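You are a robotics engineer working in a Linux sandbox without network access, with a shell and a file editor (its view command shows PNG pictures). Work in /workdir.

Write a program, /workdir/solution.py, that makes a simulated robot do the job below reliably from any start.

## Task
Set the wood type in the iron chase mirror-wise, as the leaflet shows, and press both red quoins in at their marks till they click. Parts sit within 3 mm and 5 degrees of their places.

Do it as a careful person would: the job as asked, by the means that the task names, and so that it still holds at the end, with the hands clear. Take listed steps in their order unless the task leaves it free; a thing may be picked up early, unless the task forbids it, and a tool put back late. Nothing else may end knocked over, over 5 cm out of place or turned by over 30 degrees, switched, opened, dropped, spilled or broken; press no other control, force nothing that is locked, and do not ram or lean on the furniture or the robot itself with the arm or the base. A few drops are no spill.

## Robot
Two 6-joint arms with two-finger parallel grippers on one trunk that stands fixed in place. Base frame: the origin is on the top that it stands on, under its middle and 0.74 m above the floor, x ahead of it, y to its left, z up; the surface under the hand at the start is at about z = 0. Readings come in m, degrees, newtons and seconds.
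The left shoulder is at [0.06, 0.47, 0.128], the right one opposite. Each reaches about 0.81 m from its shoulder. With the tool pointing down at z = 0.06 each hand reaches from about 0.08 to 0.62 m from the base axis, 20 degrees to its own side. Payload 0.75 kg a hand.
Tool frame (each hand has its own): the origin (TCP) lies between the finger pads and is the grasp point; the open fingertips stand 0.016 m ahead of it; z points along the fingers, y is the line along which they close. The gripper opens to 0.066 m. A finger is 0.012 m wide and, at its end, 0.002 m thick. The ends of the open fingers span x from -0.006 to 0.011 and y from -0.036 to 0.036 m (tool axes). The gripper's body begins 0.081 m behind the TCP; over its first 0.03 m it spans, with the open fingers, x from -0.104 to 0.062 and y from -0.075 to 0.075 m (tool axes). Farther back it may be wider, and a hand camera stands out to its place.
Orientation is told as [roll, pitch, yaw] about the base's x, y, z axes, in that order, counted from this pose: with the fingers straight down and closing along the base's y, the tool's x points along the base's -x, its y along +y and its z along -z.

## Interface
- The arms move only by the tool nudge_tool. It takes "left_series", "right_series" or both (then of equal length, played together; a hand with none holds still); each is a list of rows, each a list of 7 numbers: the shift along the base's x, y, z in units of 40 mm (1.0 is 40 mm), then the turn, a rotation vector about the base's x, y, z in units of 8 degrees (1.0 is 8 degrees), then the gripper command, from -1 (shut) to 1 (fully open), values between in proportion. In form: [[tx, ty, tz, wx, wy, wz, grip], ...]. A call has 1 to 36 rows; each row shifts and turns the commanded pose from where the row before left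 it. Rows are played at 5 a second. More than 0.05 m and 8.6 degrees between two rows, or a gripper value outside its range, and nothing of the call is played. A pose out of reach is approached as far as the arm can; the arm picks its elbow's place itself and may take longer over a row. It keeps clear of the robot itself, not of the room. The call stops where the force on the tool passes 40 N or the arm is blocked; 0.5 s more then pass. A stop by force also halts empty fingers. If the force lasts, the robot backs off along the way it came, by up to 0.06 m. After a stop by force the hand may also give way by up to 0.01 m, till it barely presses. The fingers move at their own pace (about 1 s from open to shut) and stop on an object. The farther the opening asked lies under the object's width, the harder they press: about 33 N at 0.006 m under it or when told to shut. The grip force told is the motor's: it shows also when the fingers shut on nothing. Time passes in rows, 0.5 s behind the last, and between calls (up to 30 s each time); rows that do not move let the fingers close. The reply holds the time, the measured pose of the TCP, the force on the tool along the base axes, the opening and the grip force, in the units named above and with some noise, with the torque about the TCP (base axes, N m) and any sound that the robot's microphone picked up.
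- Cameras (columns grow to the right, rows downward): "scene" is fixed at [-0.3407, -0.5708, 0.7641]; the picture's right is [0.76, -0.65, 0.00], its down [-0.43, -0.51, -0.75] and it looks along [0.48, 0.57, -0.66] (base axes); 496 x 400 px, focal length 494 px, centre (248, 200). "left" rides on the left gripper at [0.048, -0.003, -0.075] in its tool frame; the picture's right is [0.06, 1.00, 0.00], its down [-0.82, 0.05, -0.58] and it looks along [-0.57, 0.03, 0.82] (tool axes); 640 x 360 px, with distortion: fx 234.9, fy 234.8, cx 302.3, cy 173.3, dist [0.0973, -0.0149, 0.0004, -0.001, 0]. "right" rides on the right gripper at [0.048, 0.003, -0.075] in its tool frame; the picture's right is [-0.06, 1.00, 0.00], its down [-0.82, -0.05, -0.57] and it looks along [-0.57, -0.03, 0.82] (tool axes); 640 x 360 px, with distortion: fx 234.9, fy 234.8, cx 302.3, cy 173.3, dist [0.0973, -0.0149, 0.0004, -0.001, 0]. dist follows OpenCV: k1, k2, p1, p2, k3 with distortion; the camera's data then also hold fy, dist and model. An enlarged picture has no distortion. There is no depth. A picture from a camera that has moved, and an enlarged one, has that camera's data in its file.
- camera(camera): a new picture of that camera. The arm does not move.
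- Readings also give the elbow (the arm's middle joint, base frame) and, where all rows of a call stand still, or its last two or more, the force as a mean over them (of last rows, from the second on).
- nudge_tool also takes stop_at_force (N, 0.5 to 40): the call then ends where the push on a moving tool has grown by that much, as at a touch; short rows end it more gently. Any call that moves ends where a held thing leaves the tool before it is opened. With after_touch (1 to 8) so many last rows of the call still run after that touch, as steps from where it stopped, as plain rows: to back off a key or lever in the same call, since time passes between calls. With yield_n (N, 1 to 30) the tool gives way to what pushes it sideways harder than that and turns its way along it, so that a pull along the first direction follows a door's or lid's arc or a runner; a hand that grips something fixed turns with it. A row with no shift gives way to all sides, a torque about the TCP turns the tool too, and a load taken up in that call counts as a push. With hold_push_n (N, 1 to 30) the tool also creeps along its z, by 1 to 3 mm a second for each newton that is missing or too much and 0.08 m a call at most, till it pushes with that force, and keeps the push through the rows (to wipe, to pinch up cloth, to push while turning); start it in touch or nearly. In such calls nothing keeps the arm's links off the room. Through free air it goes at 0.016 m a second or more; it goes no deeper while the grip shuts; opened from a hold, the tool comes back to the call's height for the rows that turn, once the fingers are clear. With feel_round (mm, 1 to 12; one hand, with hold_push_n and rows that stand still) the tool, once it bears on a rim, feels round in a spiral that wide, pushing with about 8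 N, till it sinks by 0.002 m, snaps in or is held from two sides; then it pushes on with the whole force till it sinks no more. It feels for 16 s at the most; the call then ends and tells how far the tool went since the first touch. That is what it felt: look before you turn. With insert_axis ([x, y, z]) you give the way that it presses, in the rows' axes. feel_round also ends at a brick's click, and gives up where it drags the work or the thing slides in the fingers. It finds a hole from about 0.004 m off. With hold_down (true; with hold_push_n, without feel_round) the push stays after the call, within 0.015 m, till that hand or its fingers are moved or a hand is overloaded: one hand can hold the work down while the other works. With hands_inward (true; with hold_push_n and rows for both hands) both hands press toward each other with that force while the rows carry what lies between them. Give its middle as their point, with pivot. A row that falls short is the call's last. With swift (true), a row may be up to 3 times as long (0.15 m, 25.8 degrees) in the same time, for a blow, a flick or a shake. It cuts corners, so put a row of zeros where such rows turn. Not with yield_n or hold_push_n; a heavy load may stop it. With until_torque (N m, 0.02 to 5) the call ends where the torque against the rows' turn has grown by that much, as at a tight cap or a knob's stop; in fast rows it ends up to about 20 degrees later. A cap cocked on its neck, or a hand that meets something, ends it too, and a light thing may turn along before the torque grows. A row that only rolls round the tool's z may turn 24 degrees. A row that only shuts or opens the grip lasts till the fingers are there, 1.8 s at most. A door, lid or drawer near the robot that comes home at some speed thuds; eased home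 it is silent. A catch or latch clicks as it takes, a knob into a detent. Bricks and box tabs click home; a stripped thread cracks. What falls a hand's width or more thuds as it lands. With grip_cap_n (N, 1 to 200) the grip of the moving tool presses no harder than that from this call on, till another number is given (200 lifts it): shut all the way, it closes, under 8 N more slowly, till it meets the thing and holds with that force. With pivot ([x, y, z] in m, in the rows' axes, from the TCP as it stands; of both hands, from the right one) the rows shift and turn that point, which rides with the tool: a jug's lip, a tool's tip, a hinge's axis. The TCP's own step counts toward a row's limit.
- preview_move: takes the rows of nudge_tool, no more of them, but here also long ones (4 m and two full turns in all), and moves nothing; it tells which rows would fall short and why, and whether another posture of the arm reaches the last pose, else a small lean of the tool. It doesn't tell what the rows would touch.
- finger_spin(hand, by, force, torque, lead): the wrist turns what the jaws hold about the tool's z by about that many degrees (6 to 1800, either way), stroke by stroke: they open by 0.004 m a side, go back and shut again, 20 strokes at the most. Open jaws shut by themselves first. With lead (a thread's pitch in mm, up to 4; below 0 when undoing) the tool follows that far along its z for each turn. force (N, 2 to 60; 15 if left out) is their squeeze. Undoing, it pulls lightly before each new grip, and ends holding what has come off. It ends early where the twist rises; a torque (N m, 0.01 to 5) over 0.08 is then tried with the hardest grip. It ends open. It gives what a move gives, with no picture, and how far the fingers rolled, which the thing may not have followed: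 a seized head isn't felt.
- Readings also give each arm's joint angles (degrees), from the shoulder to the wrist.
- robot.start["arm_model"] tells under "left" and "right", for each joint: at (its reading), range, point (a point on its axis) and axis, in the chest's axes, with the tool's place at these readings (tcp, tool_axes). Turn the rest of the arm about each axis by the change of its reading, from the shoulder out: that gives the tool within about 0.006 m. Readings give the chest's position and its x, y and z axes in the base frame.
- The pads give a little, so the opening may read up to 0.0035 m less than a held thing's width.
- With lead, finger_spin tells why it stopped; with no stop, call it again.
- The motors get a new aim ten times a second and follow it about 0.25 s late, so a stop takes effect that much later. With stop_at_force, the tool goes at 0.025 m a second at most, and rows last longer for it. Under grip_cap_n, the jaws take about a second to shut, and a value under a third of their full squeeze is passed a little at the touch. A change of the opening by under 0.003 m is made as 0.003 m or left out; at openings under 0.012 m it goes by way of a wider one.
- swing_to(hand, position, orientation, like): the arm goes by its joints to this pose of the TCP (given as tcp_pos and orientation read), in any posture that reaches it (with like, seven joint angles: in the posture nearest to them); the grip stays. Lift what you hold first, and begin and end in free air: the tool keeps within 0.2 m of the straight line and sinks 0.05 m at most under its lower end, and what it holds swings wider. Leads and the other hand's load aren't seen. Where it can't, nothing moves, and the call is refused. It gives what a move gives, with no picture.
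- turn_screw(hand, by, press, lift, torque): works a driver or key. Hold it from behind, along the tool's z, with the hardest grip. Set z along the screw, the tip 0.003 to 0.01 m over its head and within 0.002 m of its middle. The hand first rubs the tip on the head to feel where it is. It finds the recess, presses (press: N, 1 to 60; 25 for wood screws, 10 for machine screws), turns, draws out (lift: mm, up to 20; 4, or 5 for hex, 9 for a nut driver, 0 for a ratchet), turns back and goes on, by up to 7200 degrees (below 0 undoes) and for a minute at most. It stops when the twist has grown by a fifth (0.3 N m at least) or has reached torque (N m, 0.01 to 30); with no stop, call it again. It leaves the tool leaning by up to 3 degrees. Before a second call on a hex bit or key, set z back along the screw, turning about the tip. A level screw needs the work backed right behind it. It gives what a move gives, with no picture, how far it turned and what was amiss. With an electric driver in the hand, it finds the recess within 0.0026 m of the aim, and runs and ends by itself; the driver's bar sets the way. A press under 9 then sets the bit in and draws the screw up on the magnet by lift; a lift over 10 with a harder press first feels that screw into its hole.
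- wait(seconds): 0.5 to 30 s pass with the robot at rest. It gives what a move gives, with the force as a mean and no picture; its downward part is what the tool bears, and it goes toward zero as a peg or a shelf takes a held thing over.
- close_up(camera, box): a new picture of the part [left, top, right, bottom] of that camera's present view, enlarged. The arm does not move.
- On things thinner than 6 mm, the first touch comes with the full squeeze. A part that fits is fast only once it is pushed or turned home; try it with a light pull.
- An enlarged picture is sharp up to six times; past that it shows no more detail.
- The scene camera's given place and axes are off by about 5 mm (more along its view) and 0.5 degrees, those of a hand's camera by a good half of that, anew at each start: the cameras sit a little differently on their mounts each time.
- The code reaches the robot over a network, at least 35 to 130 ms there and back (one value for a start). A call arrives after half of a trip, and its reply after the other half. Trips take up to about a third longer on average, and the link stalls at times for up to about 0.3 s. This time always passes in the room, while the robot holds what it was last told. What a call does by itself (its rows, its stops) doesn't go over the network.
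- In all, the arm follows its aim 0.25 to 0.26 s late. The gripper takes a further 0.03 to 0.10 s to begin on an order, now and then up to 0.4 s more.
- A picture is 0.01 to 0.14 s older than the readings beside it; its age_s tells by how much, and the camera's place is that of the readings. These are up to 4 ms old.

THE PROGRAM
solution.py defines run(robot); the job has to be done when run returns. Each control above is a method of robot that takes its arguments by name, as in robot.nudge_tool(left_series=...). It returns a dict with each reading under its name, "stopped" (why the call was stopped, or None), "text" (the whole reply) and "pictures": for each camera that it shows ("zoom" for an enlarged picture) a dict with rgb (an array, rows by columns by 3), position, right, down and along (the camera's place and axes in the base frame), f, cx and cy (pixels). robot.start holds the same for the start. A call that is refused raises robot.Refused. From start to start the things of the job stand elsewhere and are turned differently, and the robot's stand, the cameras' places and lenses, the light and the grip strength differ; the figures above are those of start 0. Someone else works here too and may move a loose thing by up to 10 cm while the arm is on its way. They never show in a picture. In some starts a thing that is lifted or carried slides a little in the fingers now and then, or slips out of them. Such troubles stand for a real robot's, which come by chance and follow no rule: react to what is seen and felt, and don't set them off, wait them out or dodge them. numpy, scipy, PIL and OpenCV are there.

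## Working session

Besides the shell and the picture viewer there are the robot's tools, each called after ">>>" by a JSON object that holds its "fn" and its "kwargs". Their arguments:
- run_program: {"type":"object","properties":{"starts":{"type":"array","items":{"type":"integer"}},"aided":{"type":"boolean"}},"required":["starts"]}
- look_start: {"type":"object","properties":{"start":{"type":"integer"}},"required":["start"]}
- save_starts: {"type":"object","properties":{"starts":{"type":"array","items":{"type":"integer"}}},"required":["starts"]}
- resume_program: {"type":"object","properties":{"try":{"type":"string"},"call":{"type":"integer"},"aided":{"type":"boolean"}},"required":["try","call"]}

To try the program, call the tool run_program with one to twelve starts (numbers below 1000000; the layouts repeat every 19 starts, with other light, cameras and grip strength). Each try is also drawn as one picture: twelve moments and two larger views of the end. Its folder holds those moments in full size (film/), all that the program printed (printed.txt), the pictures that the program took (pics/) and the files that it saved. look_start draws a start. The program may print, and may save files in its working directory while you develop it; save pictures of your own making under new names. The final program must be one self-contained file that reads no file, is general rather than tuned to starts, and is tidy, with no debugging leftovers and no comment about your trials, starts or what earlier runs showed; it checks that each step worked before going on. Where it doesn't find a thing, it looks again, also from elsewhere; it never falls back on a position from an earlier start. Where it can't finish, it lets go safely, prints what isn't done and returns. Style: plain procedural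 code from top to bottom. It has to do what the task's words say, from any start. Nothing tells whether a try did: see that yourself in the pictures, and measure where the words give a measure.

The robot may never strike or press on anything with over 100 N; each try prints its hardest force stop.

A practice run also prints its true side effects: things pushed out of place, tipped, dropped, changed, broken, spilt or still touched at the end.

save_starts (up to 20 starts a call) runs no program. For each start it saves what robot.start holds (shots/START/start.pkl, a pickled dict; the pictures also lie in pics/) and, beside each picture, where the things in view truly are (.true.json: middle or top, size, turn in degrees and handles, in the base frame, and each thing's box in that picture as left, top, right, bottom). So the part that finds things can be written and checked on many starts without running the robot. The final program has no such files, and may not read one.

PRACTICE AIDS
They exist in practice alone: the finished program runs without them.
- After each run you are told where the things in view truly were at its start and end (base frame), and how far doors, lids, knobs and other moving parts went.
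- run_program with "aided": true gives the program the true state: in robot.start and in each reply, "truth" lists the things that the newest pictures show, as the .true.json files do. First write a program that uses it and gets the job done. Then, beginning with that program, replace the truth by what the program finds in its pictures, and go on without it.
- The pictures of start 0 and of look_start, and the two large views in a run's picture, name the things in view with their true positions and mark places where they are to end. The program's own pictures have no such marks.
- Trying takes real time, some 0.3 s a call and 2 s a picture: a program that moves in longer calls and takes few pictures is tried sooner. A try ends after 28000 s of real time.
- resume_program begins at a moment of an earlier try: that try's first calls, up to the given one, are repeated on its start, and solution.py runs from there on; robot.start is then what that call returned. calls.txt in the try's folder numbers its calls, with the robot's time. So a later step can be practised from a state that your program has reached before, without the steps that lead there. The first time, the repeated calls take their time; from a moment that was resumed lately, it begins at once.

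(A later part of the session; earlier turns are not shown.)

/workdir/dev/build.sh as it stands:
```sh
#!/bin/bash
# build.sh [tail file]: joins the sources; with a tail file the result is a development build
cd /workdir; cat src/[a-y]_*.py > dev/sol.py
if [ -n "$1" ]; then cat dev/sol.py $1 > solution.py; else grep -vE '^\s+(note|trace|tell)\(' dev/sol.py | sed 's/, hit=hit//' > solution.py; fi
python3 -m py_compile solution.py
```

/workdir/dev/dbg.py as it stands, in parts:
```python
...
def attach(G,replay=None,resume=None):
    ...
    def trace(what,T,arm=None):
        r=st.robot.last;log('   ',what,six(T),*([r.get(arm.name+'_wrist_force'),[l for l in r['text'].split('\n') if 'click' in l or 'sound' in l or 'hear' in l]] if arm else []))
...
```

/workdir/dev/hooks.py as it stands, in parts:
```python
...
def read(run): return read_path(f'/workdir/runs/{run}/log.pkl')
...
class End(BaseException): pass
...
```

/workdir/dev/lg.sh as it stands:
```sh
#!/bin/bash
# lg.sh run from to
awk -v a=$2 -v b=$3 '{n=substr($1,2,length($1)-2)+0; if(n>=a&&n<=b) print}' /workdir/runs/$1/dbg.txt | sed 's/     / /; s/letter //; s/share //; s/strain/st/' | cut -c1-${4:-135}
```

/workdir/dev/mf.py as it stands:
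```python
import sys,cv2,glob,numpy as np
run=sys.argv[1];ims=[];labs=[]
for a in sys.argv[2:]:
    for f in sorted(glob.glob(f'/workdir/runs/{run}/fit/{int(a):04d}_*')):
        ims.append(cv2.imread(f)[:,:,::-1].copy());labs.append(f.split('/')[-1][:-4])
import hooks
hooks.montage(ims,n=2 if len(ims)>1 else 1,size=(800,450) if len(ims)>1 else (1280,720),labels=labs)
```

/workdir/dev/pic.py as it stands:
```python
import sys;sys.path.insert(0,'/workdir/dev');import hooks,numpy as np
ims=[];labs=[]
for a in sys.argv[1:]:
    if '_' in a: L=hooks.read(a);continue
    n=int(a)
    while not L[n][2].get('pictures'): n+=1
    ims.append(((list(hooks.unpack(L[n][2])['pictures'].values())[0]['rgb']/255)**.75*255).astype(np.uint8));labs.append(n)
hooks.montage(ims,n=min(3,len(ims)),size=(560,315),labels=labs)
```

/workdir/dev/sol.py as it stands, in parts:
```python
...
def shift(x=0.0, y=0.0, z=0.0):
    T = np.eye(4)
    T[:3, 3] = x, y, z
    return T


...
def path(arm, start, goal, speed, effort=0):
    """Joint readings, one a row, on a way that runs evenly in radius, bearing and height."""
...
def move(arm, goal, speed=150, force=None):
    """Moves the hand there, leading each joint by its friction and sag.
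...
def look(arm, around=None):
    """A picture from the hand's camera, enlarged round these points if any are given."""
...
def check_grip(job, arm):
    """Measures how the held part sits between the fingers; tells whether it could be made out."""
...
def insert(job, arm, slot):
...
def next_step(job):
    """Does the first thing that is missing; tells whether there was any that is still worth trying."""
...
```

>>> {"fn": "run_program", "kwargs": {"starts": [3004,4062,4074,4066,4040,4065,4061,4085,4054,4035,4027,4025]}}

```text
start 3004: the program ran to its end; ended at 1260 s after 674 calls; force stops 0; side effects: none; picture: runs/037_start3004/film.png
truly, at the start (base frame, m): letter p block middle [0.448, -0.219, 0.012], turned 69.0 degrees; letter o block middle [0.323, 0.286, 0.012], turned 79.0 degrees; letter t block middle [0.093, -0.188, 0.012], turned -149.0 degrees; letter s block middle [0.176, 0.159, 0.012], turned -116.0 degrees; wide spacer middle [0.449, 0.076, 0.008], turned 168.0 degrees; ampersand block middle [0.479, -0.012, 0.012], turned -33.0 degrees; thin reglet middle [0.365, 0.193, 0.008], turned 39.0 degrees; letter p block middle [0.135, 0.297, 0.012], turned -143.0 degrees; letter r block middle [0.16, -0.331, 0.012], turned 9.0 degrees; letter i block middle [0.239, 0.252, 0.012], turned 145.0 degrees; letter n block middle [0.123, -0.01, 0.012], turned -165.0 degrees; letter t block middle [0.478, 0.175, 0.012], turned -30.0 degrees; letter s block middle [0.317, -0.298, 0.012], turned 150.0 degrees; narrow spacer middle [0.128, 0.097, 0.008], turned 71.0 degrees; thick reglet middle [0.378, -0.316, 0.008], turned -98.0 degrees; wedge quoin middle [0.413, -0.042, 0.008], turned 129.0 degrees
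truly, at the end (base frame, m): letter p block middle [0.325, -0.072, 0.024], turned -90.0 degrees; letter o block middle [0.325, -0.042, 0.024], turned 90.0 degrees; letter t block middle [0.274, 0.031, 0.024], turned -90.0 degrees; letter s block middle [0.325, 0.011, 0.024], turned -90.0 degrees; wide spacer middle [0.325, 0.037, 0.02], turned -90.0 degrees; ampersand block middle [0.325, 0.068, 0.024], turned -90.0 degrees; thin reglet middle [0.3, 0.0, 0.02], turned -90.0 degrees; letter p block middle [0.274, -0.072, 0.024], turned -90.0 degrees; letter r block middle [0.274, -0.043, 0.024], turned -90.0 degrees; letter i block middle [0.274, -0.021, 0.024], turned 90.0 degrees; letter n block middle [0.274, 0.002, 0.024], turned -90.0 degrees; letter t block middle [0.325, -0.014, 0.024], turned -90.0 degrees; letter s block middle [0.274, 0.057, 0.024], turned -90.0 degrees; narrow spacer middle [0.274, 0.078, 0.02], turned 90.0 degrees; thick reglet middle [0.247, 0.0, 0.02], turned 90.0 degrees; wedge quoin middle [0.232, 0.045, 0.023], turned 90.0 degrees
[674] The forme is set, and both quoins have clicked home.

start 4062: the program ran to its end; ended at 1410 s after 800 calls; force stops 0; side effects: none; picture: runs/037_start4062/film.png
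truly, at the start (base frame, m): letter p block middle [0.071, -0.18, 0.012], turned 129.0 degrees; letter o block middle [0.351, 0.273, 0.012], turned 78.0 degrees; letter t block middle [0.381, -0.367, 0.012], turned 39.0 degrees; letter s block middle [0.057, 0.093, 0.012], turned -63.0 degrees; wide spacer middle [0.003, -0.107, 0.008], turned -127.0 degrees; ampersand block middle [0.293, -0.364, 0.012], turned 18.0 degrees; thin reglet middle [0.221, 0.157, 0.008], turned -1.0 degrees; letter p block middle [0.23, 0.279, 0.012], turned -24.0 degrees; letter r block middle [0.136, -0.355, 0.012], turned -78.0 degrees; letter i block middle [0.167, 0.091, 0.012], turned -21.0 degrees; letter n block middle [0.418, -0.506, 0.012], turned -56.0 degrees; letter t block middle [0.125, 0.249, 0.012], turned -114.0 degrees; letter s block middle [0.362, -0.304, 0.012], turned -78.0 degrees; narrow spacer middle [0.198, 0.21, 0.008], turned -57.0 degrees; thick reglet middle [0.37, -0.433, 0.008], turned 3.0 degrees; wedge quoin middle [0.404, -0.067, 0.008], turned -47.0 degrees
truly, at the end (base frame, m): letter p block middle [0.275, -0.222, 0.024], turned -90.0 degrees; letter o block middle [0.275, -0.192, 0.024], turned 90.0 degrees; letter t block middle [0.275, -0.164, 0.024], turned -90.0 degrees; letter s block middle [0.224, -0.093, 0.024], turned -90.0 degrees; wide spacer middle [0.275, -0.112, 0.02], turned 90.0 degrees; ampersand block middle [0.275, -0.082, 0.024], turned -90.0 degrees; thin reglet middle [0.25, -0.15, 0.02], turned -90.0 degrees; letter p block middle [0.224, -0.222, 0.024], turned -90.0 degrees; letter r block middle [0.224, -0.193, 0.024], turned -90.0 degrees; letter i block middle [0.224, -0.171, 0.024], turned 90.0 degrees;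 letter n block middle [0.224, -0.148, 0.024], turned -90.0 degrees; letter t block middle [0.224, -0.119, 0.024], turned -90.0 degrees; letter s block middle [0.275, -0.138, 0.024], turned -90.0 degrees; narrow spacer middle [0.224, -0.072, 0.02], turned -90.0 degrees; thick reglet middle [0.197, -0.15, 0.02], turned 90.0 degrees; wedge quoin middle [0.182, -0.105, 0.023], turned 90.0 degrees
[800] The forme is set, and both quoins have clicked home.

start 4074: the program ran to its end; ended at 1532 s after 751 calls; force stops 0; side effects: none; picture: runs/037_start4074/film.png
truly, at the start (base frame, m): letter p block middle [0.268, -0.215, 0.012], turned 152.0 degrees; letter o block middle [0.328, 0.3, 0.012], turned 130.0 degrees; letter t block middle [0.384, -0.184, 0.012], turned -60.0 degrees; letter s block middle [0.158, 0.315, 0.012], turned -119.0 degrees; wide spacer middle [0.032, 0.276, 0.008], turned -137.0 degrees; ampersand block middle [0.111, -0.129, 0.012], turned 51.0 degrees; thin reglet middle [0.185, 0.215, 0.008], turned -17.0 degrees; letter p block middle [0.458, 0.117, 0.012], turned -16.0 degrees; letter r block middle [0.106, -0.223, 0.012], turned -137.0 degrees; letter i block middle [0.317, 0.202, 0.012], turned -82.0 degrees; letter n block middle [0.46, -0.22, 0.012], turned -104.0 degrees; letter t block middle [0.22, 0.382, 0.012], turned -86.0 degrees; letter s block middle [0.388, -0.276, 0.012], turned 159.0 degrees; narrow spacer middle [0.392, 0.19, 0.008], turned -87.0 degrees; thick reglet middle [0.473, -0.013, 0.008], turned 95.0 degrees; wedge quoin middle [0.393, 0.116, 0.008], turned -86.0 degrees
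truly, at the end (base frame, m): letter p block middle [0.325, -0.072, 0.024], turned -90.0 degrees; letter o block middle [0.325, -0.042, 0.024], turned -90.0 degrees; letter t block middle [0.325, -0.014, 0.024], turned -90.0 degrees; letter s block middle [0.274, 0.057, 0.024], turned -90.0 degrees; wide spacer middle [0.325, 0.037, 0.02], turned 90.0 degrees; ampersand block middle [0.325, 0.068, 0.024], turned -90.0 degrees; thin reglet middle [0.3, 0.0, 0.02], turned 90.0 degrees; letter p block middle [0.274, -0.072, 0.024], turned -90.0 degrees; letter r block middle [0.274, -0.043, 0.024], turned -90.0 degrees; letter i block middle [0.274, -0.021, 0.024], turned 90.0 degrees; letter n block middle [0.274, 0.002, 0.024], turned -90.0 degrees; letter t block middle [0.274, 0.031, 0.024], turned -90.0 degrees; letter s block middle [0.325, 0.011, 0.024], turned -90.0 degrees; narrow spacer middle [0.274, 0.078, 0.02], turned -90.0 degrees; thick reglet middle [0.247, 0.0, 0.02], turned 90.0 degrees; wedge quoin middle [0.232, 0.045, 0.023], turned -90.0 degrees
[751] The forme is set, and both quoins have clicked home.

start 4066: the program ran to its end; ended at 1383 s after 698 calls; force stops 0; side effects: none; picture: runs/037_start4066/film.png
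truly, at the start (base frame, m): letter p block middle [0.109, -0.023, 0.012], turned 157.0 degrees; letter o block middle [0.318, 0.181, 0.012], turned 28.0 degrees; letter t block middle [0.366, -0.162, 0.012], turned 69.0 degrees; letter s block middle [0.446, 0.377, 0.012], turned -167.0 degrees; wide spacer middle [0.424, 0.047, 0.008], turned -162.0 degrees; ampersand block middle [0.289, -0.214, 0.012], turned 163.0 degrees; thin reglet middle [0.266, 0.317, 0.008], turned 141.0 degrees; letter r block middle [0.504, -0.312, 0.012], turned 177.0 degrees; letter i block middle [0.159, 0.295, 0.012], turned -111.0 degrees; letter n block middle [0.158, -0.152, 0.012], turned -13.0 degrees; letter t block middle [0.097, 0.174, 0.012], turned 144.0 degrees; letter s block middle [0.326, -0.283, 0.012], turned 133.0 degrees; narrow spacer middle [0.147, 0.074, 0.008], turned 179.0 degrees; thick reglet middle [0.056, -0.241, 0.008], turned -98.0 degrees; wedge quoin middle [0.386, 0.152, 0.008], turned -175.0 degrees; wedge quoin middle [0.454, -0.104, 0.008], turned 59.0 degrees
truly, at the end (base frame, m): letter p block middle [0.325, -0.072, 0.024], turned -90.0 degrees; letter o block middle [0.325, -0.042, 0.024], turned 90.0 degrees; letter t block middle [0.325, -0.014, 0.024], turned -90.0 degrees; letter s block middle [0.274, 0.057, 0.024], turned -90.0 degrees; wide spacer middle [0.325, 0.038, 0.02], turned -90.0 degrees; ampersand block middle [0.325, 0.068, 0.024], turned -90.0 degrees; thin reglet middle [0.3, 0.0, 0.02], turned 90.0 degrees; letter p block middle [0.274, -0.072, 0.024], turned -90.0 degrees; letter r block middle [0.274, -0.043, 0.024], turned -90.0 degrees; letter i block middle [0.274, -0.022, 0.024], turned 90.0 degrees; letter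 n block middle [0.274, 0.002, 0.024], turned -90.0 degrees; letter t block middle [0.274, 0.031, 0.024], turned -90.0 degrees; letter s block middle [0.325, 0.012, 0.024], turned -90.0 degrees; narrow spacer middle [0.274, 0.078, 0.02], turned 90.0 degrees; thick reglet middle [0.247, 0.0, 0.02], turned -90.0 degrees; wedge quoin middle [0.232, 0.045, 0.023], turned 90.0 degrees
[148] Trouble: the left arm was stopped: stopped in row 8 (left hand): the held thing left the tool; the commanded pose is now the measured one
[698] The forme is set, and both quoins have clicked home.

start 4040: the program ran to its end; ended at 1417 s after 731 calls; force stops 0; side effects: none; picture: runs/037_start4040/film.png
truly, at the start (base frame, m): letter p block middle [0.273, -0.315, 0.012], turned -15.0 degrees; letter o block middle [0.434, 0.302, 0.012], turned 131.0 degrees; letter t block middle [0.411, -0.386, 0.012], turned -51.0 degrees; letter s block middle [0.263, 0.196, 0.012], turned 146.0 degrees; wide spacer middle [0.208, 0.252, 0.008], turned 11.0 degrees; ampersand block middle [0.1, -0.104, 0.012], turned -147.0 degrees; thin reglet middle [0.4, 0.213, 0.008], turned 29.0 degrees; letter p block middle [0.192, 0.102, 0.012], turned -142.0 degrees; letter r block middle [0.351, -0.311, 0.012], turned 116.0 degrees; letter i block middle [0.253, 0.107, 0.012], turned -172.0 degrees; letter n block middle [0.194, -0.296, 0.012], turned 120.0 degrees; letter t block middle [0.344, 0.093, 0.012], turned -92.0 degrees; letter s block middle [0.119, -0.348, 0.012], turned -28.0 degrees; narrow spacer middle [0.128, 0.052, 0.008], turned 10.0 degrees; thick reglet middle [0.48, -0.33, 0.008], turned 179.0 degrees; wedge quoin middle [0.405, 0.058,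 0.008], turned 64.0 degrees
truly, at the end (base frame, m): letter p block middle [0.325, -0.172, 0.024], turned -90.0 degrees; letter o block middle [0.325, -0.142, 0.024], turned 90.0 degrees; letter t block middle [0.274, -0.069, 0.024], turned -90.0 degrees; letter s block middle [0.325, -0.089, 0.024], turned -90.0 degrees; wide spacer middle [0.325, -0.063, 0.02], turned 90.0 degrees; ampersand block middle [0.325, -0.032, 0.024], turned -90.0 degrees; thin reglet middle [0.3, -0.1, 0.02], turned -90.0 degrees; letter p block middle [0.274, -0.172, 0.024], turned -90.0 degrees; letter r block middle [0.274, -0.143, 0.024], turned -90.0 degrees; letter i block middle [0.274, -0.121, 0.024], turned -90.0 degrees; letter n block middle [0.274, -0.098, 0.024], turned -90.0 degrees; letter t block middle [0.325, -0.114, 0.024], turned -90.0 degrees; letter s block middle [0.274, -0.043, 0.024], turned -90.0 degrees; narrow spacer middle [0.274, -0.022, 0.02], turned 90.0 degrees; thick reglet middle [0.247, -0.1, 0.02], turned -90.0 degrees; wedge quoin middle [0.232, -0.145, 0.023], turned 90.0 degrees
[281] Trouble: the thin reglet lies otherwise than thought
[731] The forme is set, and both quoins have clicked home.

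start 4065: the program ran to its end; ended at 1339 s after 723 calls; force stops 0; side effects: none; picture: runs/037_start4065/film.png
truly, at the start (base frame, m): letter p block middle [0.46, -0.183, 0.012], turned 90.0 degrees; letter o block middle [0.209, 0.149, 0.012], turned 21.0 degrees; letter t block middle [0.18, -0.2, 0.012], turned -58.0 degrees; letter s block middle [0.344, 0.21, 0.012], turned 120.0 degrees; wide spacer middle [0.335, 0.352, 0.008], turned 84.0 degrees; ampersand block middle [0.249, -0.208, 0.012], turned -13.0 degrees; thin reglet middle [0.103, 0.03, 0.008], turned 70.0 degrees; letter p block middle [0.061, 0.338, 0.012], turned -102.0 degrees; letter r block middle [0.21, -0.311, 0.012], turned -113.0 degrees; letter i block middle [0.407, 0.013, 0.012], turned 24.0 degrees; letter n block middle [0.422, -0.333, 0.012], turned -103.0 degrees; letter t block middle [0.266, 0.298, 0.012], turned 133.0 degrees; letter s block middle [0.08, -0.093, 0.012], turned -104.0 degrees; narrow spacer middle [0.221, 0.207, 0.008], turned 62.0 degrees; thick reglet middle [0.379, -0.207, 0.008], turned 79.0 degrees; wedge quoin middle [0.435, 0.138, 0.008], turned -106.0 degrees
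truly, at the end (base frame, m): letter p block middle [0.325, -0.072, 0.024], turned -90.0 degrees; letter o block middle [0.325, -0.042, 0.024], turned 90.0 degrees; letter t block middle [0.325, -0.014, 0.024], turned -90.0 degrees; letter s block middle [0.325, 0.011, 0.024], turned -90.0 degrees; wide spacer middle [0.325, 0.037, 0.02], turned -90.0 degrees; ampersand block middle [0.325, 0.068, 0.024], turned -90.0 degrees; thin reglet middle [0.3, 0.0, 0.02], turned 90.0 degrees; letter p block middle [0.274, -0.072, 0.024], turned -90.0 degrees; letter r block middle [0.274, -0.044, 0.024], turned -90.0 degrees; letter i block middle [0.274, -0.022, 0.024], turned -90.0 degrees; letter n block middle [0.274, 0.002, 0.024], turned -90.0 degrees; letter t block middle [0.274, 0.031, 0.024], turned -90.0 degrees; letter s block middle [0.274, 0.057, 0.024], turned -90.0 degrees; narrow spacer middle [0.274, 0.078, 0.02], turned -90.0 degrees; thick reglet middle [0.247, 0.0, 0.02], turned 90.0 degrees; wedge quoin middle [0.232, 0.045, 0.023], turned 90.0 degrees
[723] The forme is set, and both quoins have clicked home.

start 4061: the program ran to its end; ended at 1391 s after 737 calls; force stops 0; side effects: none; picture: runs/037_start4061/film.png
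truly, at the start (base frame, m): letter p block middle [0.143, 0.045, 0.012], turned -65.0 degrees; letter o block middle [0.042, 0.316, 0.012], turned 98.0 degrees; letter t block middle [0.257, -0.184, 0.012], turned -66.0 degrees; letter s block middle [0.386, 0.161, 0.012], turned 174.0 degrees; wide spacer middle [0.4, 0.399, 0.008], turned -10.0 degrees; ampersand block middle [0.136, -0.127, 0.012], turned 66.0 degrees; thin reglet middle [0.183, 0.335, 0.008], turned -131.0 degrees; letter p block middle [0.538, 0.256, 0.012], turned 152.0 degrees; letter r block middle [0.213, -0.274, 0.012], turned -143.0 degrees; letter i block middle [0.447, 0.21, 0.012], turned 61.0 degrees; letter n block middle [0.469, 0.033, 0.012], turned -4.0 degrees; letter t block middle [0.067, 0.091, 0.012], turned 146.0 degrees; letter s block middle [0.477, -0.378, 0.012], turned 81.0 degrees; narrow spacer middle [0.214, 0.212, 0.008], turned 32.0 degrees; thick reglet middle [0.384, -0.202, 0.008], turned -140.0 degrees; wedge quoin middle [0.388, 0.038, 0.008], turned -64.0 degrees
truly, at the end (base frame, m): letter p block middle [0.325, -0.072, 0.024], turned -90.0 degrees; letter o block middle [0.325, -0.042, 0.024], turned -90.0 degrees; letter t block middle [0.325, -0.014, 0.024], turned -90.0 degrees; letter s block middle [0.325, 0.011, 0.024], turned -90.0 degrees; wide spacer middle [0.325, 0.037, 0.02], turned 90.0 degrees; ampersand block middle [0.325, 0.068, 0.024], turned -90.0 degrees; thin reglet middle [0.3, 0.0, 0.02], turned 90.0 degrees; letter p block middle [0.274, -0.072, 0.024], turned -90.0 degrees; letter r block middle [0.274, -0.043, 0.024], turned -90.0 degrees; letter i block middle [0.274, -0.021, 0.024], turned -90.0 degrees; letter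 n block middle [0.274, 0.002, 0.024], turned -90.0 degrees; letter t block middle [0.274, 0.031, 0.024], turned -90.0 degrees; letter s block middle [0.274, 0.057, 0.024], turned -90.0 degrees; narrow spacer middle [0.274, 0.078, 0.02], turned 90.0 degrees; thick reglet middle [0.247, 0.0, 0.02], turned -90.0 degrees; wedge quoin middle [0.232, -0.045, 0.023], turned 90.0 degrees
[373] Trouble: the letter N lies otherwise than thought
[737] The forme is set, and both quoins have clicked home.

start 4085: the program ran to its end; ended at 1342 s after 680 calls; force stops 0; side effects: none; picture: runs/037_start4085/film.png
truly, at the start (base frame, m): letter p block middle [0.109, -0.023, 0.012], turned 157.0 degrees; letter o block middle [0.318, 0.181, 0.012], turned 28.0 degrees; letter t block middle [0.366, -0.162, 0.012], turned 69.0 degrees; letter s block middle [0.446, 0.377, 0.012], turned -167.0 degrees; wide spacer middle [0.424, 0.047, 0.008], turned -162.0 degrees; ampersand block middle [0.289, -0.214, 0.012], turned 163.0 degrees; thin reglet middle [0.266, 0.317, 0.008], turned 141.0 degrees; letter p block middle [0.014, 0.31, 0.012], turned 65.0 degrees; letter r block middle [0.504, -0.312, 0.012], turned 177.0 degrees; letter i block middle [0.159, 0.295, 0.012], turned -111.0 degrees; letter n block middle [0.158, -0.152, 0.012], turned -13.0 degrees; letter t block middle [0.097, 0.174, 0.012], turned 144.0 degrees; letter s block middle [0.326, -0.283, 0.012], turned 133.0 degrees; narrow spacer middle [0.147, 0.074, 0.008], turned 179.0 degrees; thick reglet middle [0.056, -0.241, 0.008], turned -98.0 degrees; wedge quoin middle [0.386, 0.152, 0.008], turned -175.0 degrees
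truly, at the end (base frame, m): letter p block middle [0.325, -0.072, 0.024], turned -90.0 degrees; letter o block middle [0.325, -0.043, 0.024], turned -90.0 degrees; letter t block middle [0.325, -0.015, 0.024], turned -90.0 degrees; letter s block middle [0.274, 0.057, 0.024], turned -90.0 degrees; wide spacer middle [0.325, 0.037, 0.02], turned -90.0 degrees; ampersand block middle [0.325, 0.068, 0.024], turned -90.0 degrees; thin reglet middle [0.3, 0.0, 0.02], turned 90.0 degrees; letter p block middle [0.274, -0.072, 0.024], turned -90.0 degrees; letter r block middle [0.274, -0.043, 0.024], turned -90.0 degrees; letter i block middle [0.274, -0.022, 0.024], turned -90.0 degrees; letter n block middle [0.274, 0.002, 0.024], turned -90.0 degrees; letter t block middle [0.274, 0.031, 0.024], turned -90.0 degrees; letter s block middle [0.325, 0.011, 0.024], turned -90.0 degrees; narrow spacer middle [0.274, 0.078, 0.02], turned 90.0 degrees; thick reglet middle [0.247, 0.0, 0.02], turned -90.0 degrees; wedge quoin middle [0.232, 0.045, 0.023], turned 90.0 degrees
[680] The forme is set, and both quoins have clicked home.

start 4054: the program ran to its end; ended at 1491 s after 797 calls; force stops 0; side effects: none; picture: runs/037_start4054/film.png
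truly, at the start (base frame, m): letter p block middle [0.06, -0.328, 0.012], turned -147.0 degrees; letter o block middle [0.331, 0.422, 0.012], turned 82.0 degrees; letter t block middle [0.085, -0.223, 0.012], turned 150.0 degrees; letter s block middle [0.336, 0.201, 0.012], turned -8.0 degrees; wide spacer middle [0.464, -0.028, 0.008], turned -72.0 degrees; ampersand block middle [0.122, -0.143, 0.012], turned 111.0 degrees; thin reglet middle [0.396, 0.339, 0.008], turned -92.0 degrees; letter p block middle [0.148, 0.372, 0.012], turned 16.0 degrees; letter r block middle [0.48, -0.2, 0.012], turned 143.0 degrees; letter i block middle [0.158, 0.014, 0.012], turned 3.0 degrees; letter n block middle [0.362, -0.237, 0.012], turned -4.0 degrees; letter t block middle [0.445, 0.236, 0.012], turned 148.0 degrees; letter s block middle [0.258, -0.256, 0.012], turned 171.0 degrees; narrow spacer middle [0.241, 0.247, 0.008], turned -70.0 degrees; thick reglet middle [0.36, -0.318, 0.008], turned -3.0 degrees; wedge quoin middle [0.494, 0.096, 0.008], turned 75.0 degrees
truly, at the end (base frame, m): letter p block middle [0.325, -0.072, 0.024], turned -90.0 degrees; letter o block middle [0.325, -0.042, 0.024], turned -90.0 degrees; letter t block middle [0.274, 0.031, 0.024], turned -90.0 degrees; letter s block middle [0.325, 0.012, 0.024], turned -90.0 degrees; wide spacer middle [0.325, 0.038, 0.02], turned -90.0 degrees; ampersand block middle [0.325, 0.068, 0.024], turned -90.0 degrees; thin reglet middle [0.3, 0.0, 0.02], turned -90.0 degrees; letter p block middle [0.274, -0.072, 0.024], turned -90.0 degrees; letter r block middle [0.274, -0.043, 0.024], turned -90.0 degrees; letter i block middle [0.274, -0.022, 0.024], turned 90.0 degrees; letter n block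 middle [0.274, 0.002, 0.024], turned -90.0 degrees; letter t block middle [0.325, -0.014, 0.024], turned -90.0 degrees; letter s block middle [0.274, 0.057, 0.024], turned -90.0 degrees; narrow spacer middle [0.274, 0.078, 0.02], turned -90.0 degrees; thick reglet middle [0.247, 0.0, 0.02], turned 90.0 degrees; wedge quoin middle [0.232, 0.045, 0.023], turned 90.0 degrees
[504] Trouble: a place is out of the reach of the left arm
[516] Trouble: the letter P is not where it was
[797] The forme is set, and both quoins have clicked home.

start 4035: the program ran to its end; ended at 1436 s after 782 calls; force stops 0; side effects: none; picture: runs/037_start4035/film.png
truly, at the start (base frame, m): letter o block middle [0.331, 0.422, 0.012], turned 82.0 degrees; letter t block middle [0.085, -0.223, 0.012], turned 150.0 degrees; letter s block middle [0.336, 0.201, 0.012], turned -8.0 degrees; wide spacer middle [0.464, -0.028, 0.008], turned -72.0 degrees; ampersand block middle [0.122, -0.143, 0.012], turned 111.0 degrees; thin reglet middle [0.396, 0.339, 0.008], turned -92.0 degrees; letter p block middle [0.148, 0.372, 0.012], turned 16.0 degrees; letter r block middle [0.48, -0.2, 0.012], turned 143.0 degrees; letter i block middle [0.158, 0.014, 0.012], turned 3.0 degrees; letter n block middle [0.362, -0.237, 0.012], turned -4.0 degrees; letter t block middle [0.445, 0.236, 0.012], turned 148.0 degrees; letter s block middle [0.258, -0.256, 0.012], turned 171.0 degrees; narrow spacer middle [0.241, 0.247, 0.008], turned -70.0 degrees; thick reglet middle [0.36, -0.318, 0.008], turned -3.0 degrees; wedge quoin middle [0.494, 0.096, 0.008], turned 75.0 degrees; wedge quoin middle [0.401, -0.028, 0.008], turned -179.0 degrees
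truly, at the end (base frame, m): letter p block middle [0.325, -0.072, 0.024], turned -90.0 degrees; letter o block middle [0.325, -0.043, 0.024], turned -90.0 degrees; letter t block middle [0.274, 0.031, 0.024], turned -90.0 degrees; letter s block middle [0.325, 0.011, 0.024], turned -90.0 degrees; wide spacer middle [0.325, 0.037, 0.02], turned -90.0 degrees; ampersand block middle [0.325, 0.068, 0.024], turned -90.0 degrees; thin reglet middle [0.3, 0.0, 0.02], turned 90.0 degrees; letter p block middle [0.274, -0.072, 0.024], turned -90.0 degrees; letter r block middle [0.274, -0.043, 0.024], turned -90.0 degrees; letter i block middle [0.274, -0.021, 0.024], turned -90.0 degrees; letter n block middle [0.274, 0.002, 0.024], turned -90.0 degrees; letter t block middle [0.325, -0.015, 0.024], turned -90.0 degrees; letter s block middle [0.274, 0.057, 0.024], turned -90.0 degrees; narrow spacer middle [0.274, 0.078, 0.02], turned -90.0 degrees; thick reglet middle [0.247, 0.0, 0.02], turned 90.0 degrees; wedge quoin middle [0.232, -0.045, 0.023], turned 90.0 degrees
[507] Trouble: a place is out of the reach of the left arm
[782] The forme is set, and both quoins have clicked home.

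start 4027: the program ran to its end; ended at 1370 s after 716 calls; force stops 0; side effects: none; picture: runs/037_start4027/film.png
truly, at the start (base frame, m): letter p block middle [0.46, -0.183, 0.012], turned 90.0 degrees; letter o block middle [0.209, 0.149, 0.012], turned 21.0 degrees; letter t block middle [0.18, -0.2, 0.012], turned -58.0 degrees; letter s block middle [0.344, 0.21, 0.012], turned 120.0 degrees; wide spacer middle [0.335, 0.352, 0.008], turned 84.0 degrees; ampersand block middle [0.249, -0.208, 0.012], turned -13.0 degrees; thin reglet middle [0.103, 0.03, 0.008], turned 70.0 degrees; letter p block middle [0.061, 0.338, 0.012], turned -102.0 degrees; letter r block middle [0.21, -0.311, 0.012], turned -113.0 degrees; letter i block middle [0.407, 0.013, 0.012], turned 24.0 degrees; letter n block middle [0.423, -0.333, 0.012], turned -103.0 degrees; letter t block middle [0.266, 0.298, 0.012], turned 133.0 degrees; letter s block middle [0.08, -0.093, 0.012], turned -104.0 degrees; narrow spacer middle [0.22, 0.207, 0.008], turned 62.0 degrees; thick reglet middle [0.38, -0.207, 0.008], turned 79.0 degrees; wedge quoin middle [0.435, 0.138, 0.008], turned -106.0 degrees
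truly, at the end (base frame, m): letter p block middle [0.325, -0.072, 0.024], turned -90.0 degrees; letter o block middle [0.325, -0.042, 0.024], turned 90.0 degrees; letter t block middle [0.325, -0.014, 0.024], turned -90.0 degrees; letter s block middle [0.325, 0.012, 0.024], turned -90.0 degrees; wide spacer middle [0.325, 0.038, 0.02], turned -90.0 degrees; ampersand block middle [0.325, 0.068, 0.024], turned -90.0 degrees; thin reglet middle [0.3, 0.0, 0.02], turned 90.0 degrees; letter p block middle [0.274, -0.072, 0.024], turned -90.0 degrees; letter r block middle [0.274, -0.043, 0.024], turned -90.0 degrees; letter i block middle [0.274, -0.021, 0.024], turned -90.0 degrees; letter n block middle [0.274, 0.002, 0.024], turned -90.0 degrees; letter t block middle [0.274, 0.031, 0.024], turned -90.0 degrees; letter s block middle [0.274, 0.057, 0.024], turned -90.0 degrees; narrow spacer middle [0.274, 0.078, 0.02], turned -90.0 degrees; thick reglet middle [0.247, 0.0, 0.02], turned 90.0 degrees; wedge quoin middle [0.232, 0.045, 0.023], turned 90.0 degrees
[219] Trouble: the letter O is not where it was
[716] The forme is set, and both quoins have clicked home.

start 4025: the program ran to its end; ended at 1465 s after 770 calls; force stops 0; side effects: none; picture: runs/037_start4025/film.png
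truly, at the start (base frame, m): letter p block middle [0.13, -0.197, 0.012], turned 88.0 degrees; letter o block middle [0.122, 0.1, 0.012], turned -49.0 degrees; letter t block middle [0.115, -0.305, 0.012], turned -69.0 degrees; letter s block middle [0.098, 0.327, 0.012], turned 110.0 degrees; wide spacer middle [0.447, 0.375, 0.008], turned 76.0 degrees; ampersand block middle [0.117, 0.196, 0.012], turned 128.0 degrees; thin reglet middle [0.292, 0.524, 0.008], turned 142.0 degrees; letter p block middle [0.455, 0.303, 0.012], turned 20.0 degrees; letter r block middle [0.409, -0.06, 0.012], turned -22.0 degrees; letter i block middle [0.318, -0.045, 0.012], turned -8.0 degrees; letter n block middle [0.117, -0.091, 0.012], turned 133.0 degrees; letter t block middle [0.334, 0.377, 0.012], turned 86.0 degrees; letter s block middle [0.216, -0.092, 0.012], turned -120.0 degrees; narrow spacer middle [0.298, 0.292, 0.008], turned -112.0 degrees; thick reglet middle [0.314, -0.167, 0.008], turned 70.0 degrees; wedge quoin middle [0.422, 0.229, 0.008], turned -176.0 degrees
truly, at the end (base frame, m): letter p block middle [0.325, 0.028, 0.024], turned -90.0 degrees; letter o block middle [0.325, 0.057, 0.024], turned 90.0 degrees; letter t block middle [0.274, 0.131, 0.024], turned -90.0 degrees; letter s block middle [0.274, 0.157, 0.024], turned -90.0 degrees; wide spacer middle [0.325, 0.137, 0.02], turned -90.0 degrees; ampersand block middle [0.325, 0.168, 0.024], turned -90.0 degrees; thin reglet middle [0.3, 0.1, 0.02], turned -90.0 degrees; letter p block middle [0.274, 0.028, 0.024], turned -90.0 degrees; letter r block middle [0.274, 0.057, 0.024], turned -90.0 degrees; letter i block middle [0.274, 0.078, 0.024], turned -90.0 degrees; letter n block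 middle [0.274, 0.102, 0.024], turned -90.0 degrees; letter t block middle [0.325, 0.085, 0.024], turned -90.0 degrees; letter s block middle [0.325, 0.111, 0.024], turned -90.0 degrees; narrow spacer middle [0.274, 0.178, 0.02], turned 90.0 degrees; thick reglet middle [0.247, 0.1, 0.02], turned -90.0 degrees; wedge quoin middle [0.232, 0.145, 0.023], turned 90.0 degrees
[569] Trouble: the right arm was stopped: stopped in row 8 (right hand): the held thing left the tool; the commanded pose is now the measured one
[585] Trouble: the thick reglet lies otherwise than thought
[588] Trouble: the thick reglet lies otherwise than thought
[592] Trouble: the thick reglet lies otherwise than thought
[770] The forme is set, and both quoins have clicked home.
```

```bash
cd /workdir; dev/lg.sh 037_start4025 555 625 150; echo; dev/lg.sh 037_start4054 492 545 150; echo; grep -H " grip .*moved" runs/0{23,26,27,28,29,30,31,37}_*/dbg.txt 2>/dev/null | awk '{for(i=1;i<=NF;i++) if($i=="moved"){p=$(i+5)}; if (p>9||p<-9) print}' | sed 's/runs\///; s/\/dbg.txt//; s/share.*| moved/moved/' | cut -c1-150 | tail -32
```

```text
[557] chase  0.94 n 200 st 0.3 | -1.1 0.5 0.3 0.1 -0.1 0.0
[557] place narrow spacer 0.95 n 122 st 0.5 | -11.0 78.2 0.1 0.1 -0.1 -89.9
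[557] place S 0.77 n 335 st 3.3 | -11.1 56.4 0.6 0.2 -0.1 -89.6
[557] place T 0.62 n 283 st 7.4 | -11.0 30.3 1.0 -0.0 -0.4 -89.7
[557] place N 0.77 n 386 st 3.1 | -10.9 2.0 0.5 0.3 -0.4 -89.9
[557] place I 0.75 n 268 st 2.1 | -10.8 -21.4 0.5 0.1 -0.3 -90.0
[557] place R 0.77 n 363 st 10.0 | -10.8 -43.4 0.9 0.1 -0.5 -89.7
[557] place P 0.80 n 315 st 6.0 | -10.8 -72.0 0.9 0.1 -0.4 -90.0
[557] thick reglet 312.0 -164.9 1.3 -2.0 -0.4 70.5 right cost 2.2 grip 0.0 0.0 7.9 0.0 10.0 0.0  t 1550
[561] identify thick reglet 0.92 n 340 st 3.1 | 311.8 -170.0 2.1 0.3 -2.3 -109.1
[563] second thick reglet 0.80 n 268 st 5.5 | 312.9 -169.0 0.9 0.6 -2.0 -109.1
[567] grip thick reglet 0.63 n 219 st 6.6 | moved -4.8 0.1 -0.3 -0.5 -2.7 0.0 | grip 4.9 -0.1 6.8 0.5 12.8 -0.1 w 11.5
[569] !! Trouble: the right arm was stopped: stopped in row 8 (right hand): the held thing left the tool; the commanded pose is now the measured one
[582] thick reglet 235.5 -60.8 7.6 -70.4 65.2 -65.2 right cost 0.0 grip 0.1 4.6 8.0 90.0 -0.7 -0.7  t 1607
[585] identify thick reglet 0.58 n 323 st 19.0 | 246.8 -53.7 13.8 73.3 -63.4 -64.7
[585] !! Trouble: the thick reglet lies otherwise than thought
[585] thick reglet 230.9 -55.7 8.0 -71.8 64.5 -63.1 right cost 0.0 grip 0.1 5.0 8.0 90.0 -0.9 -0.9  t 1618
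[588] identify thick reglet 0.60 n 376 st 31.5 | 230.8 -55.8 17.2 -70.1 65.5 -61.0
[588] !! Trouble: the thick reglet lies otherwise than thought
[588] thick reglet 230.8 -55.8 11.7 -70.1 65.5 -61.0 right cost 0.0 grip 0.6 8.7 8.0 -4.0 -125.4 125.4  t 1623
[592] identify thick reglet 0.59 n 410 st 21.5 | 233.7 -54.0 20.8 -69.0 66.1 -59.8
[592] !! Trouble: the thick reglet lies otherwise than thought
[592] thick reglet 233.7 -54.0 14.1 -69.0 66.1 -59.8 right cost 0.0 grip 1.0 11.0 8.0 89.9 -4.1 -4.1  t 1632
[596] identify thick reglet 0.79 n 376 st 7.8 | 230.7 -57.0 17.9 -68.2 66.6 -58.9
[598] second thick reglet 0.66 n 262 st 7.1 | 231.8 -58.3 19.3 -67.9 66.9 -58.7
[602] grip thick reglet 0.67 n 208 st 3.5 | moved 0.9 -0.1 -0.2 0.1 1.0 0.2 | grip -0.4 12.0 8.1 89.8 -4.6 -4.9 w 14.7
[605] grip thick reglet 0.55 n 209 st 3.8 | moved 0.3 -0.4 -0.1 0.1 -1.0 -0.9 | grip 0.6 -12.0 8.5 6.2 124.7 125.3 w 14.7
[608] pass  0.77 n 415 st 13.1 | -8.0 0.7 -1.1 -0.3 0.3 3.0
[618] grip thick reglet 0.89 n 342 st 0.9 | moved -0.1 -0.1 0.1 -0.1 0.2 -0.3 | grip -60.6 -0.1 4.7 30.7 -0.3 -177.0 w 11.5
[623] thick reglet 374.5 384.6 0.0 0.0 0.0 94.0 left cost 0.3 grip 0.0 0.0 7.5 0.0 0.0 180.0  t 1712

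[492] place R 0.81 n 402 st 3.4 | -17.1 -43.6 0.6 -0.0 -0.0 -90.0
[494] P 145.9 373.1 0.2 -0.4 -0.0 16.4 left cost 8.1 grip 0.0 0.0 11.5 21.5 -21.5 88.1 via 138.3 21.1 0.0 0.0 0.0 38.3 t 1386
[498] identify P 0.90 n 289 st 0.2 | 144.7 373.6 0.3 -0.3 -0.1 16.1
[500] second P 0.91 n 289 st 0.1 | 144.9 373.5 0.2 -0.3 -0.1 16.2
[504] grip P 0.86 n 248 st 3.7 | moved -3.4 -0.2 -0.4 -1.6 23.7 0.5 | grip -0.1 1.4 13.3 41.3 -38.6 83.3 w 27.0
[504] !! Trouble: a place is out of the reach of the left arm
[507] grip P 0.91 n 247 st 0.2 | moved -0.1 0.0 0.0 -0.2 0.1 0.1 | grip -0.1 1.4 13.3 41.6 -38.4 83.3 w 27.0
[512] P 465.3 -4.6 21.0 -90.0 -1.3 1.3 left cost 12.8 grip 0.0 -8.0 11.5 42.1 42.1 -82.7 via 109.5 76.3 0.0 0.0 0.0 156.6 t 1416
[516] identify P 0.86 n 96 st 1.5 | 466.2 -1.2 20.2 -90.0 -1.3 1.3
[516] !! Trouble: the P is not where it was
[529] P 466.7 -0.3 21.1 -89.5 -2.3 1.5 left cost 12.6 grip 0.0 -8.1 11.6 41.8 41.8 -82.8 via 412.8 -99.4 0.0 -0.0 -0.0 -178.3 t 1451
[532] identify P 0.82 n 243 st 0.7 | 466.4 -1.4 20.0 -89.3 -1.7 1.3
[534] second P 0.87 n 156 st 0.2 | 466.4 -1.2 19.6 -89.3 -1.8 1.3
[538] grip P 0.79 n 181 st 0.9 | moved 0.8 0.0 0.3 -0.4 -0.5 -0.0 | grip -0.0 -7.1 12.5 42.6 42.0 -82.8 w 27.0
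[541] grip P 0.86 n 195 st 0.0 | moved 0.0 0.0 -0.0 -0.0 0.0 0.1 | grip -0.0 -7.1 12.6 42.6 42.0 -82.9 w 27.0

023_start7:[493]     grip letter P moved -4.5 -0.2 -1.4 -1.2 32.6 0.7 | grip -0.1 0.9 17.0 47.7 -45.6 80.5 w 27.0
030_start2002:[514]     grip letter P moved -4.0 -0.2 -0.9 -1.7 33.8 0.2 | grip -0.1 2.1 15.1 48.6 -45.9 80.9 w 26.8
031_start3009:[543]     grip letter P moved -4.2 -0.3 -1.3 -1.5 33.9 0.3 | grip -0.2 0.5 15.4 48.9 -46.5 80.6 w 27.0
037_start4035:[507]     grip letter P moved -5.6 -0.2 -1.3 -1.4 30.5 0.9 | grip -0.1 2.2 17.8 46.4 -43.9 80.9 w 26.9
037_start4054:[504]     grip letter P moved -3.4 -0.2 -0.4 -1.6 23.7 0.5 | grip -0.1 1.4 13.3 41.3 -38.6 83.3 w 27.0
```

```bash
cd /workdir; cat dev/t7.py; echo; cat dev/t8.py; sed -n '494,506p' runs/037_start4054/calls.txt | cut -c1-140; ls runs/037_start4054/jobs | tr '\n' ' '; python3 dev/mf.py 037_start4025 585 596; cp view/a.png view/b.png; python3 dev/pic.py 037_start4054 497 500 504
```

```text
import sys; sys.path.insert(0,'/workdir/dev')
import hooks, dbg
def after_resume(job):
    for a in job.arms: a.elbow_room=SIDE-30+a.side*job.chase[1,3]
    for st,new in zip(job.stages,new_stages()):
        for s,n in zip(st.slots,new.slots): s.rock,s.short=n.rock,n.short
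    set_forme(job); wind_up(job); print(faults(job))
dbg.attach(globals(), resume=lambda robot: '/workdir/runs/025_start38/jobs/%04d.pkl'%CALL)
CALL=533



import sys; sys.path.insert(0,'/workdir/dev')
import hooks, dbg
def after_resume(job):
    global trace
    t0=trace
    def trace(what,T,arm=None):
        t0(what,T,arm)
        a=[a for a in job.arms if a.load]
        if a and what.split()[0] in('near','low','left','down','press'):
            a=a[0];g=a.load.grip;q,h=a.q,a.hand
            check_grip(job,a);new=a.load.grip;a.load.grip=g
            ch=see_chase(job,look(a))
            t0('    TRUE',inv(ch)@a.hand@inv(new))
            a.q,a.hand=q,h
    next_step(job)
dbg.attach(globals(), resume=lambda robot: '/workdir/runs/026_start38/jobs/0667.pkl')
494 876.1 s preview_move
495 881.2 s nudge_tool
496 885.8 s nudge_tool
497 885.9 s camera
498 886.6 s close_up
499 889.0 s nudge_tool
500 889.1 s close_up
501 890.9 s nudge_tool
502 891.9 s nudge_tool
503 894.1 s nudge_tool
504 894.1 s close_up
505 900.6 s nudge_tool
506 900.6 s camera
0112.pkl 0139.pkl 0162.pkl 0186.pkl 0210.pkl 0238.pkl 0267.pkl 0292.pkl 0317.pkl 0326.pkl 0329.pkl 0354.pkl 0383.pkl 0409.pkl 0432.pkl 0462.pkl 0492.pkl 0512.pkl 0516.pkl 0546.pkl 0572.pkl 0612.pkl 0614.pkl 0639.pkl 0649.pkl 0651.pkl 0673.pkl 0692.pkl 0710.pkl 0738.pkl 0762.pkl 0789.pkl 
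```

View /workdir/view/b.png

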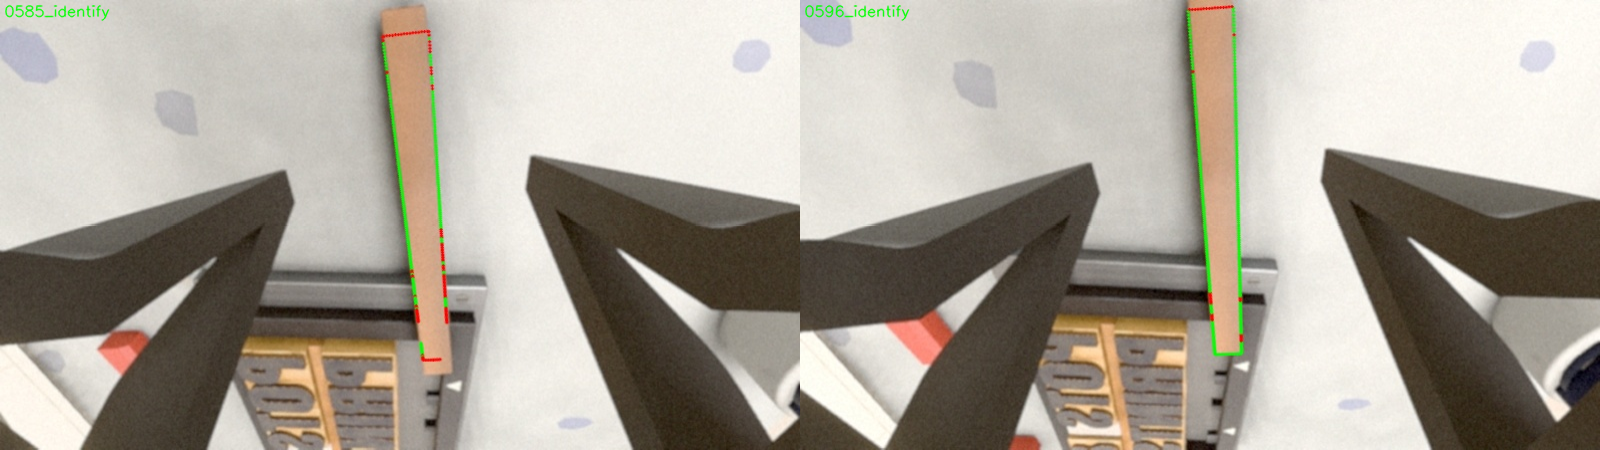

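```bash
cd /workdir; python3 - <<'E'
import sys,glob,re;sys.path.insert(0,'dev')
import hooks,numpy as np
for f in sorted(glob.glob('runs/*/printed.txt')):
    t=open(f).read();run=f.split('/')[1]
    for m in re.finditer(r'\[(\d+)\] Trouble: (.*(?:left the tool|slipped out).*)',t):
        n=int(m[1])
        try: L=hooks.read(run);r=L[n][2];k=L[n][1]
        except Exception: print(run,n,'no log');continue
        if not k or 'series' not in list(k)[0]: print(run,n,m[2][:50]);continue
        a=list(k)[0].split('_')[0];rows=np.array(k[a+'_series'])
        print(run,n,m[2][28:52],'rows',len(rows),'sum',np.round(rows.sum(0)[:3]*40),'at',r[a+'_tcp_pos'])
E
cat dev/r10.py | head -20; python3 dev/r10.py 03 | cut -c1-130 | tail -30; cat dev/t9.py
```

```text
025_start38 533 topped in row 6 (right h rows 17 sum [185. 236.  17.] at [0.0981, -0.148, 0.0725]
025_start38 576 topped in row 8 (right h rows 8 sum [ 1. -1. 46.] at [0.1967, -0.2235, 0.0676]
025_start38 636 topped in row 6 (right h rows 8 sum [ 0.  0. 45.] at [0.0675, -0.2488, 0.0647]
031_start38 522 topped in row 8 (right h rows 8 sum [ 1. -0. 45.] at [0.0585, -0.2389, 0.0685]
037_start4025 569 topped in row 8 (right h rows 12 sum [-108.  157.   12.] at [0.2287, -0.0341, 0.103]
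037_start4066 148 opped in row 8 (left han rows 8 sum [-1.  2. 44.] at [0.4188, 0.0368, 0.0661]
import glob,re,numpy as np,sys
for f in sorted(glob.glob('/workdir/runs/%s*/dbg.txt'%sys.argv[1])):
    out=[];n=0
    for l in open(f):
        m=re.match(r'\[(\d+)\]\s+grip (.*?) share.*moved (.*?) \|',l)
        if m:
            v=np.array(m[3].split(),float);n+=1
            if abs(v[:3]).max()>2.2 or abs(v[3:]).max()>4: out.append('%s:%s(%.1f,%.1f,%.0f°)'%(m[1],m[2].replace('letter ','')[:5],v[0],v[2],v[4]))
    print(f.split('/')[3],n,' '.join(out[:9]))
030_start2006 48 
030_start2007 46 
030_start2008 38 149:wide (-0.2,-3.9,2°) 416:I(0.2,-2.9,0°)
030_start2009 44 
030_start2010 49 309:thin (2.3,-0.1,-0°) 577:thick(-5.5,-0.3,-6°)
030_start2011 44 
031_start1043 38 
031_start3001 44 
031_start3002 40 153:wide (0.0,-2.9,2°) 275:thin (3.2,0.1,-0°) 566:quoin(-2.7,-2.2,1°)
031_start3003 40 591:quoin(0.1,-2.3,-0°)
031_start3004 26 
031_start3005 42 291:thin (4.5,0.2,2°)
031_start3006 42 
031_start3007 42 
031_start3008 40 
031_start3009 49 543:P(-4.2,-1.3,34°)
031_start3010 38 171:S(2.5,0.4,-0°)
031_start38 43 171:S(0.0,-3.1,-0°) 244:P(-0.0,-3.7,1°) 563:thick(-0.5,-0.0,-6°) 657:quoin(2.6,-0.9,-0°)
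037_start3004 42 
037_start4025 48 254:P(0.2,-3.9,0°) 337:S(-0.7,-3.3,2°) 366:T(0.2,-3.3,-0°) 567:thick(-4.8,-0.3,-3°)
037_start4027 42 481:P(-2.4,-3.5,-0°)
037_start4035 48 507:P(-5.6,-1.3,30°) 510:P(0.9,-0.3,7°) 614:thick(-2.5,-0.2,-1°) 756:quoin(0.1,-2.7,-0°)
037_start4040 46 404:T(2.4,-0.6,-0°)
037_start4054 48 262:P(-1.6,-3.4,1°) 367:S(0.7,-3.5,-2°) 420:N(0.2,-4.6,-3°) 504:P(-3.4,-0.4,24°)
037_start4061 44 221:O(-0.5,-2.5,1°) 715:quoin(0.2,-2.3,-0°)
037_start4062 48 
037_start4065 44 
037_start4066 40 123:&(1.9,-6.2,-2°) 384:T(0.2,-2.8,-1°) 461:R(0.0,-5.9,-1°)
037_start4074 38 
037_start4085 40 


import sys, os; sys.path.insert(0,'/workdir/dev')
import hooks, dbg
hooks.LIMIT[0]=1800
CHAOS={'41':{'thin reglet':(70,0),'letter S':(0,45),'wide spacer':(0,50),'letter I':(0,40),'thick reglet':(65,0)},
       '44':{'letter &':(50,0),'thin reglet':(-70,0),'narrow spacer':(0,-45),'letter N':(0,-50),'letter T':(55,20)}}
_pick=pick_up
def pick_up(job,part,step,todo=CHAOS.get(os.getcwd().split('start')[-1],{})):
    _pick(job,part,step)
    if part.kind.name in todo:
        arm=step.arm;a,b=todo.pop(part.kind.name)
        P=arm.hand@inv(arm.load.grip)
        for s in (1,-1):
            H=shift(z=15)@P@turn(X*a*s*DEG)@turn(Y*b*s*DEG)@arm.load.grip
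            if cost_at(arm,shift(z=-20)@H,40,room_without(job,part))<60 and trunk_room(H,66)>40:
                move(arm,H,80);break
        set_jaws(arm,66);set_jaws(arm,0)
        raise Trouble('CHAOS dropped '+part.kind.name)
dbg.attach(globals())
```

```bash
cd /workdir; cat > dev/t10.py <<'E'


import sys; sys.path.insert(0,'/workdir/dev')
import hooks, dbg
def after_resume(job):
    global take_hold
    th=take_hold
    def take_hold(arm,part,pose,grip):
        th(arm,part,pose,grip)
        check_grip(job,arm)
        for z in (3,4,6,8,10,14):
            move(arm,shift(z=z)@arm.hand,40);check_grip(job,arm);trace('hand',arm.hand,arm)
        look(arm)
        arm.robot.close_up(camera='scene',box=[60,60,260,220])
        raise hooks.End('ok')
    next_step(job)
dbg.attach(globals(), resume=lambda robot: '/workdir/runs/037_start4054/jobs/0492.pkl')
E
dev/build.sh dev/t10.py
```

```text
(no output)
```

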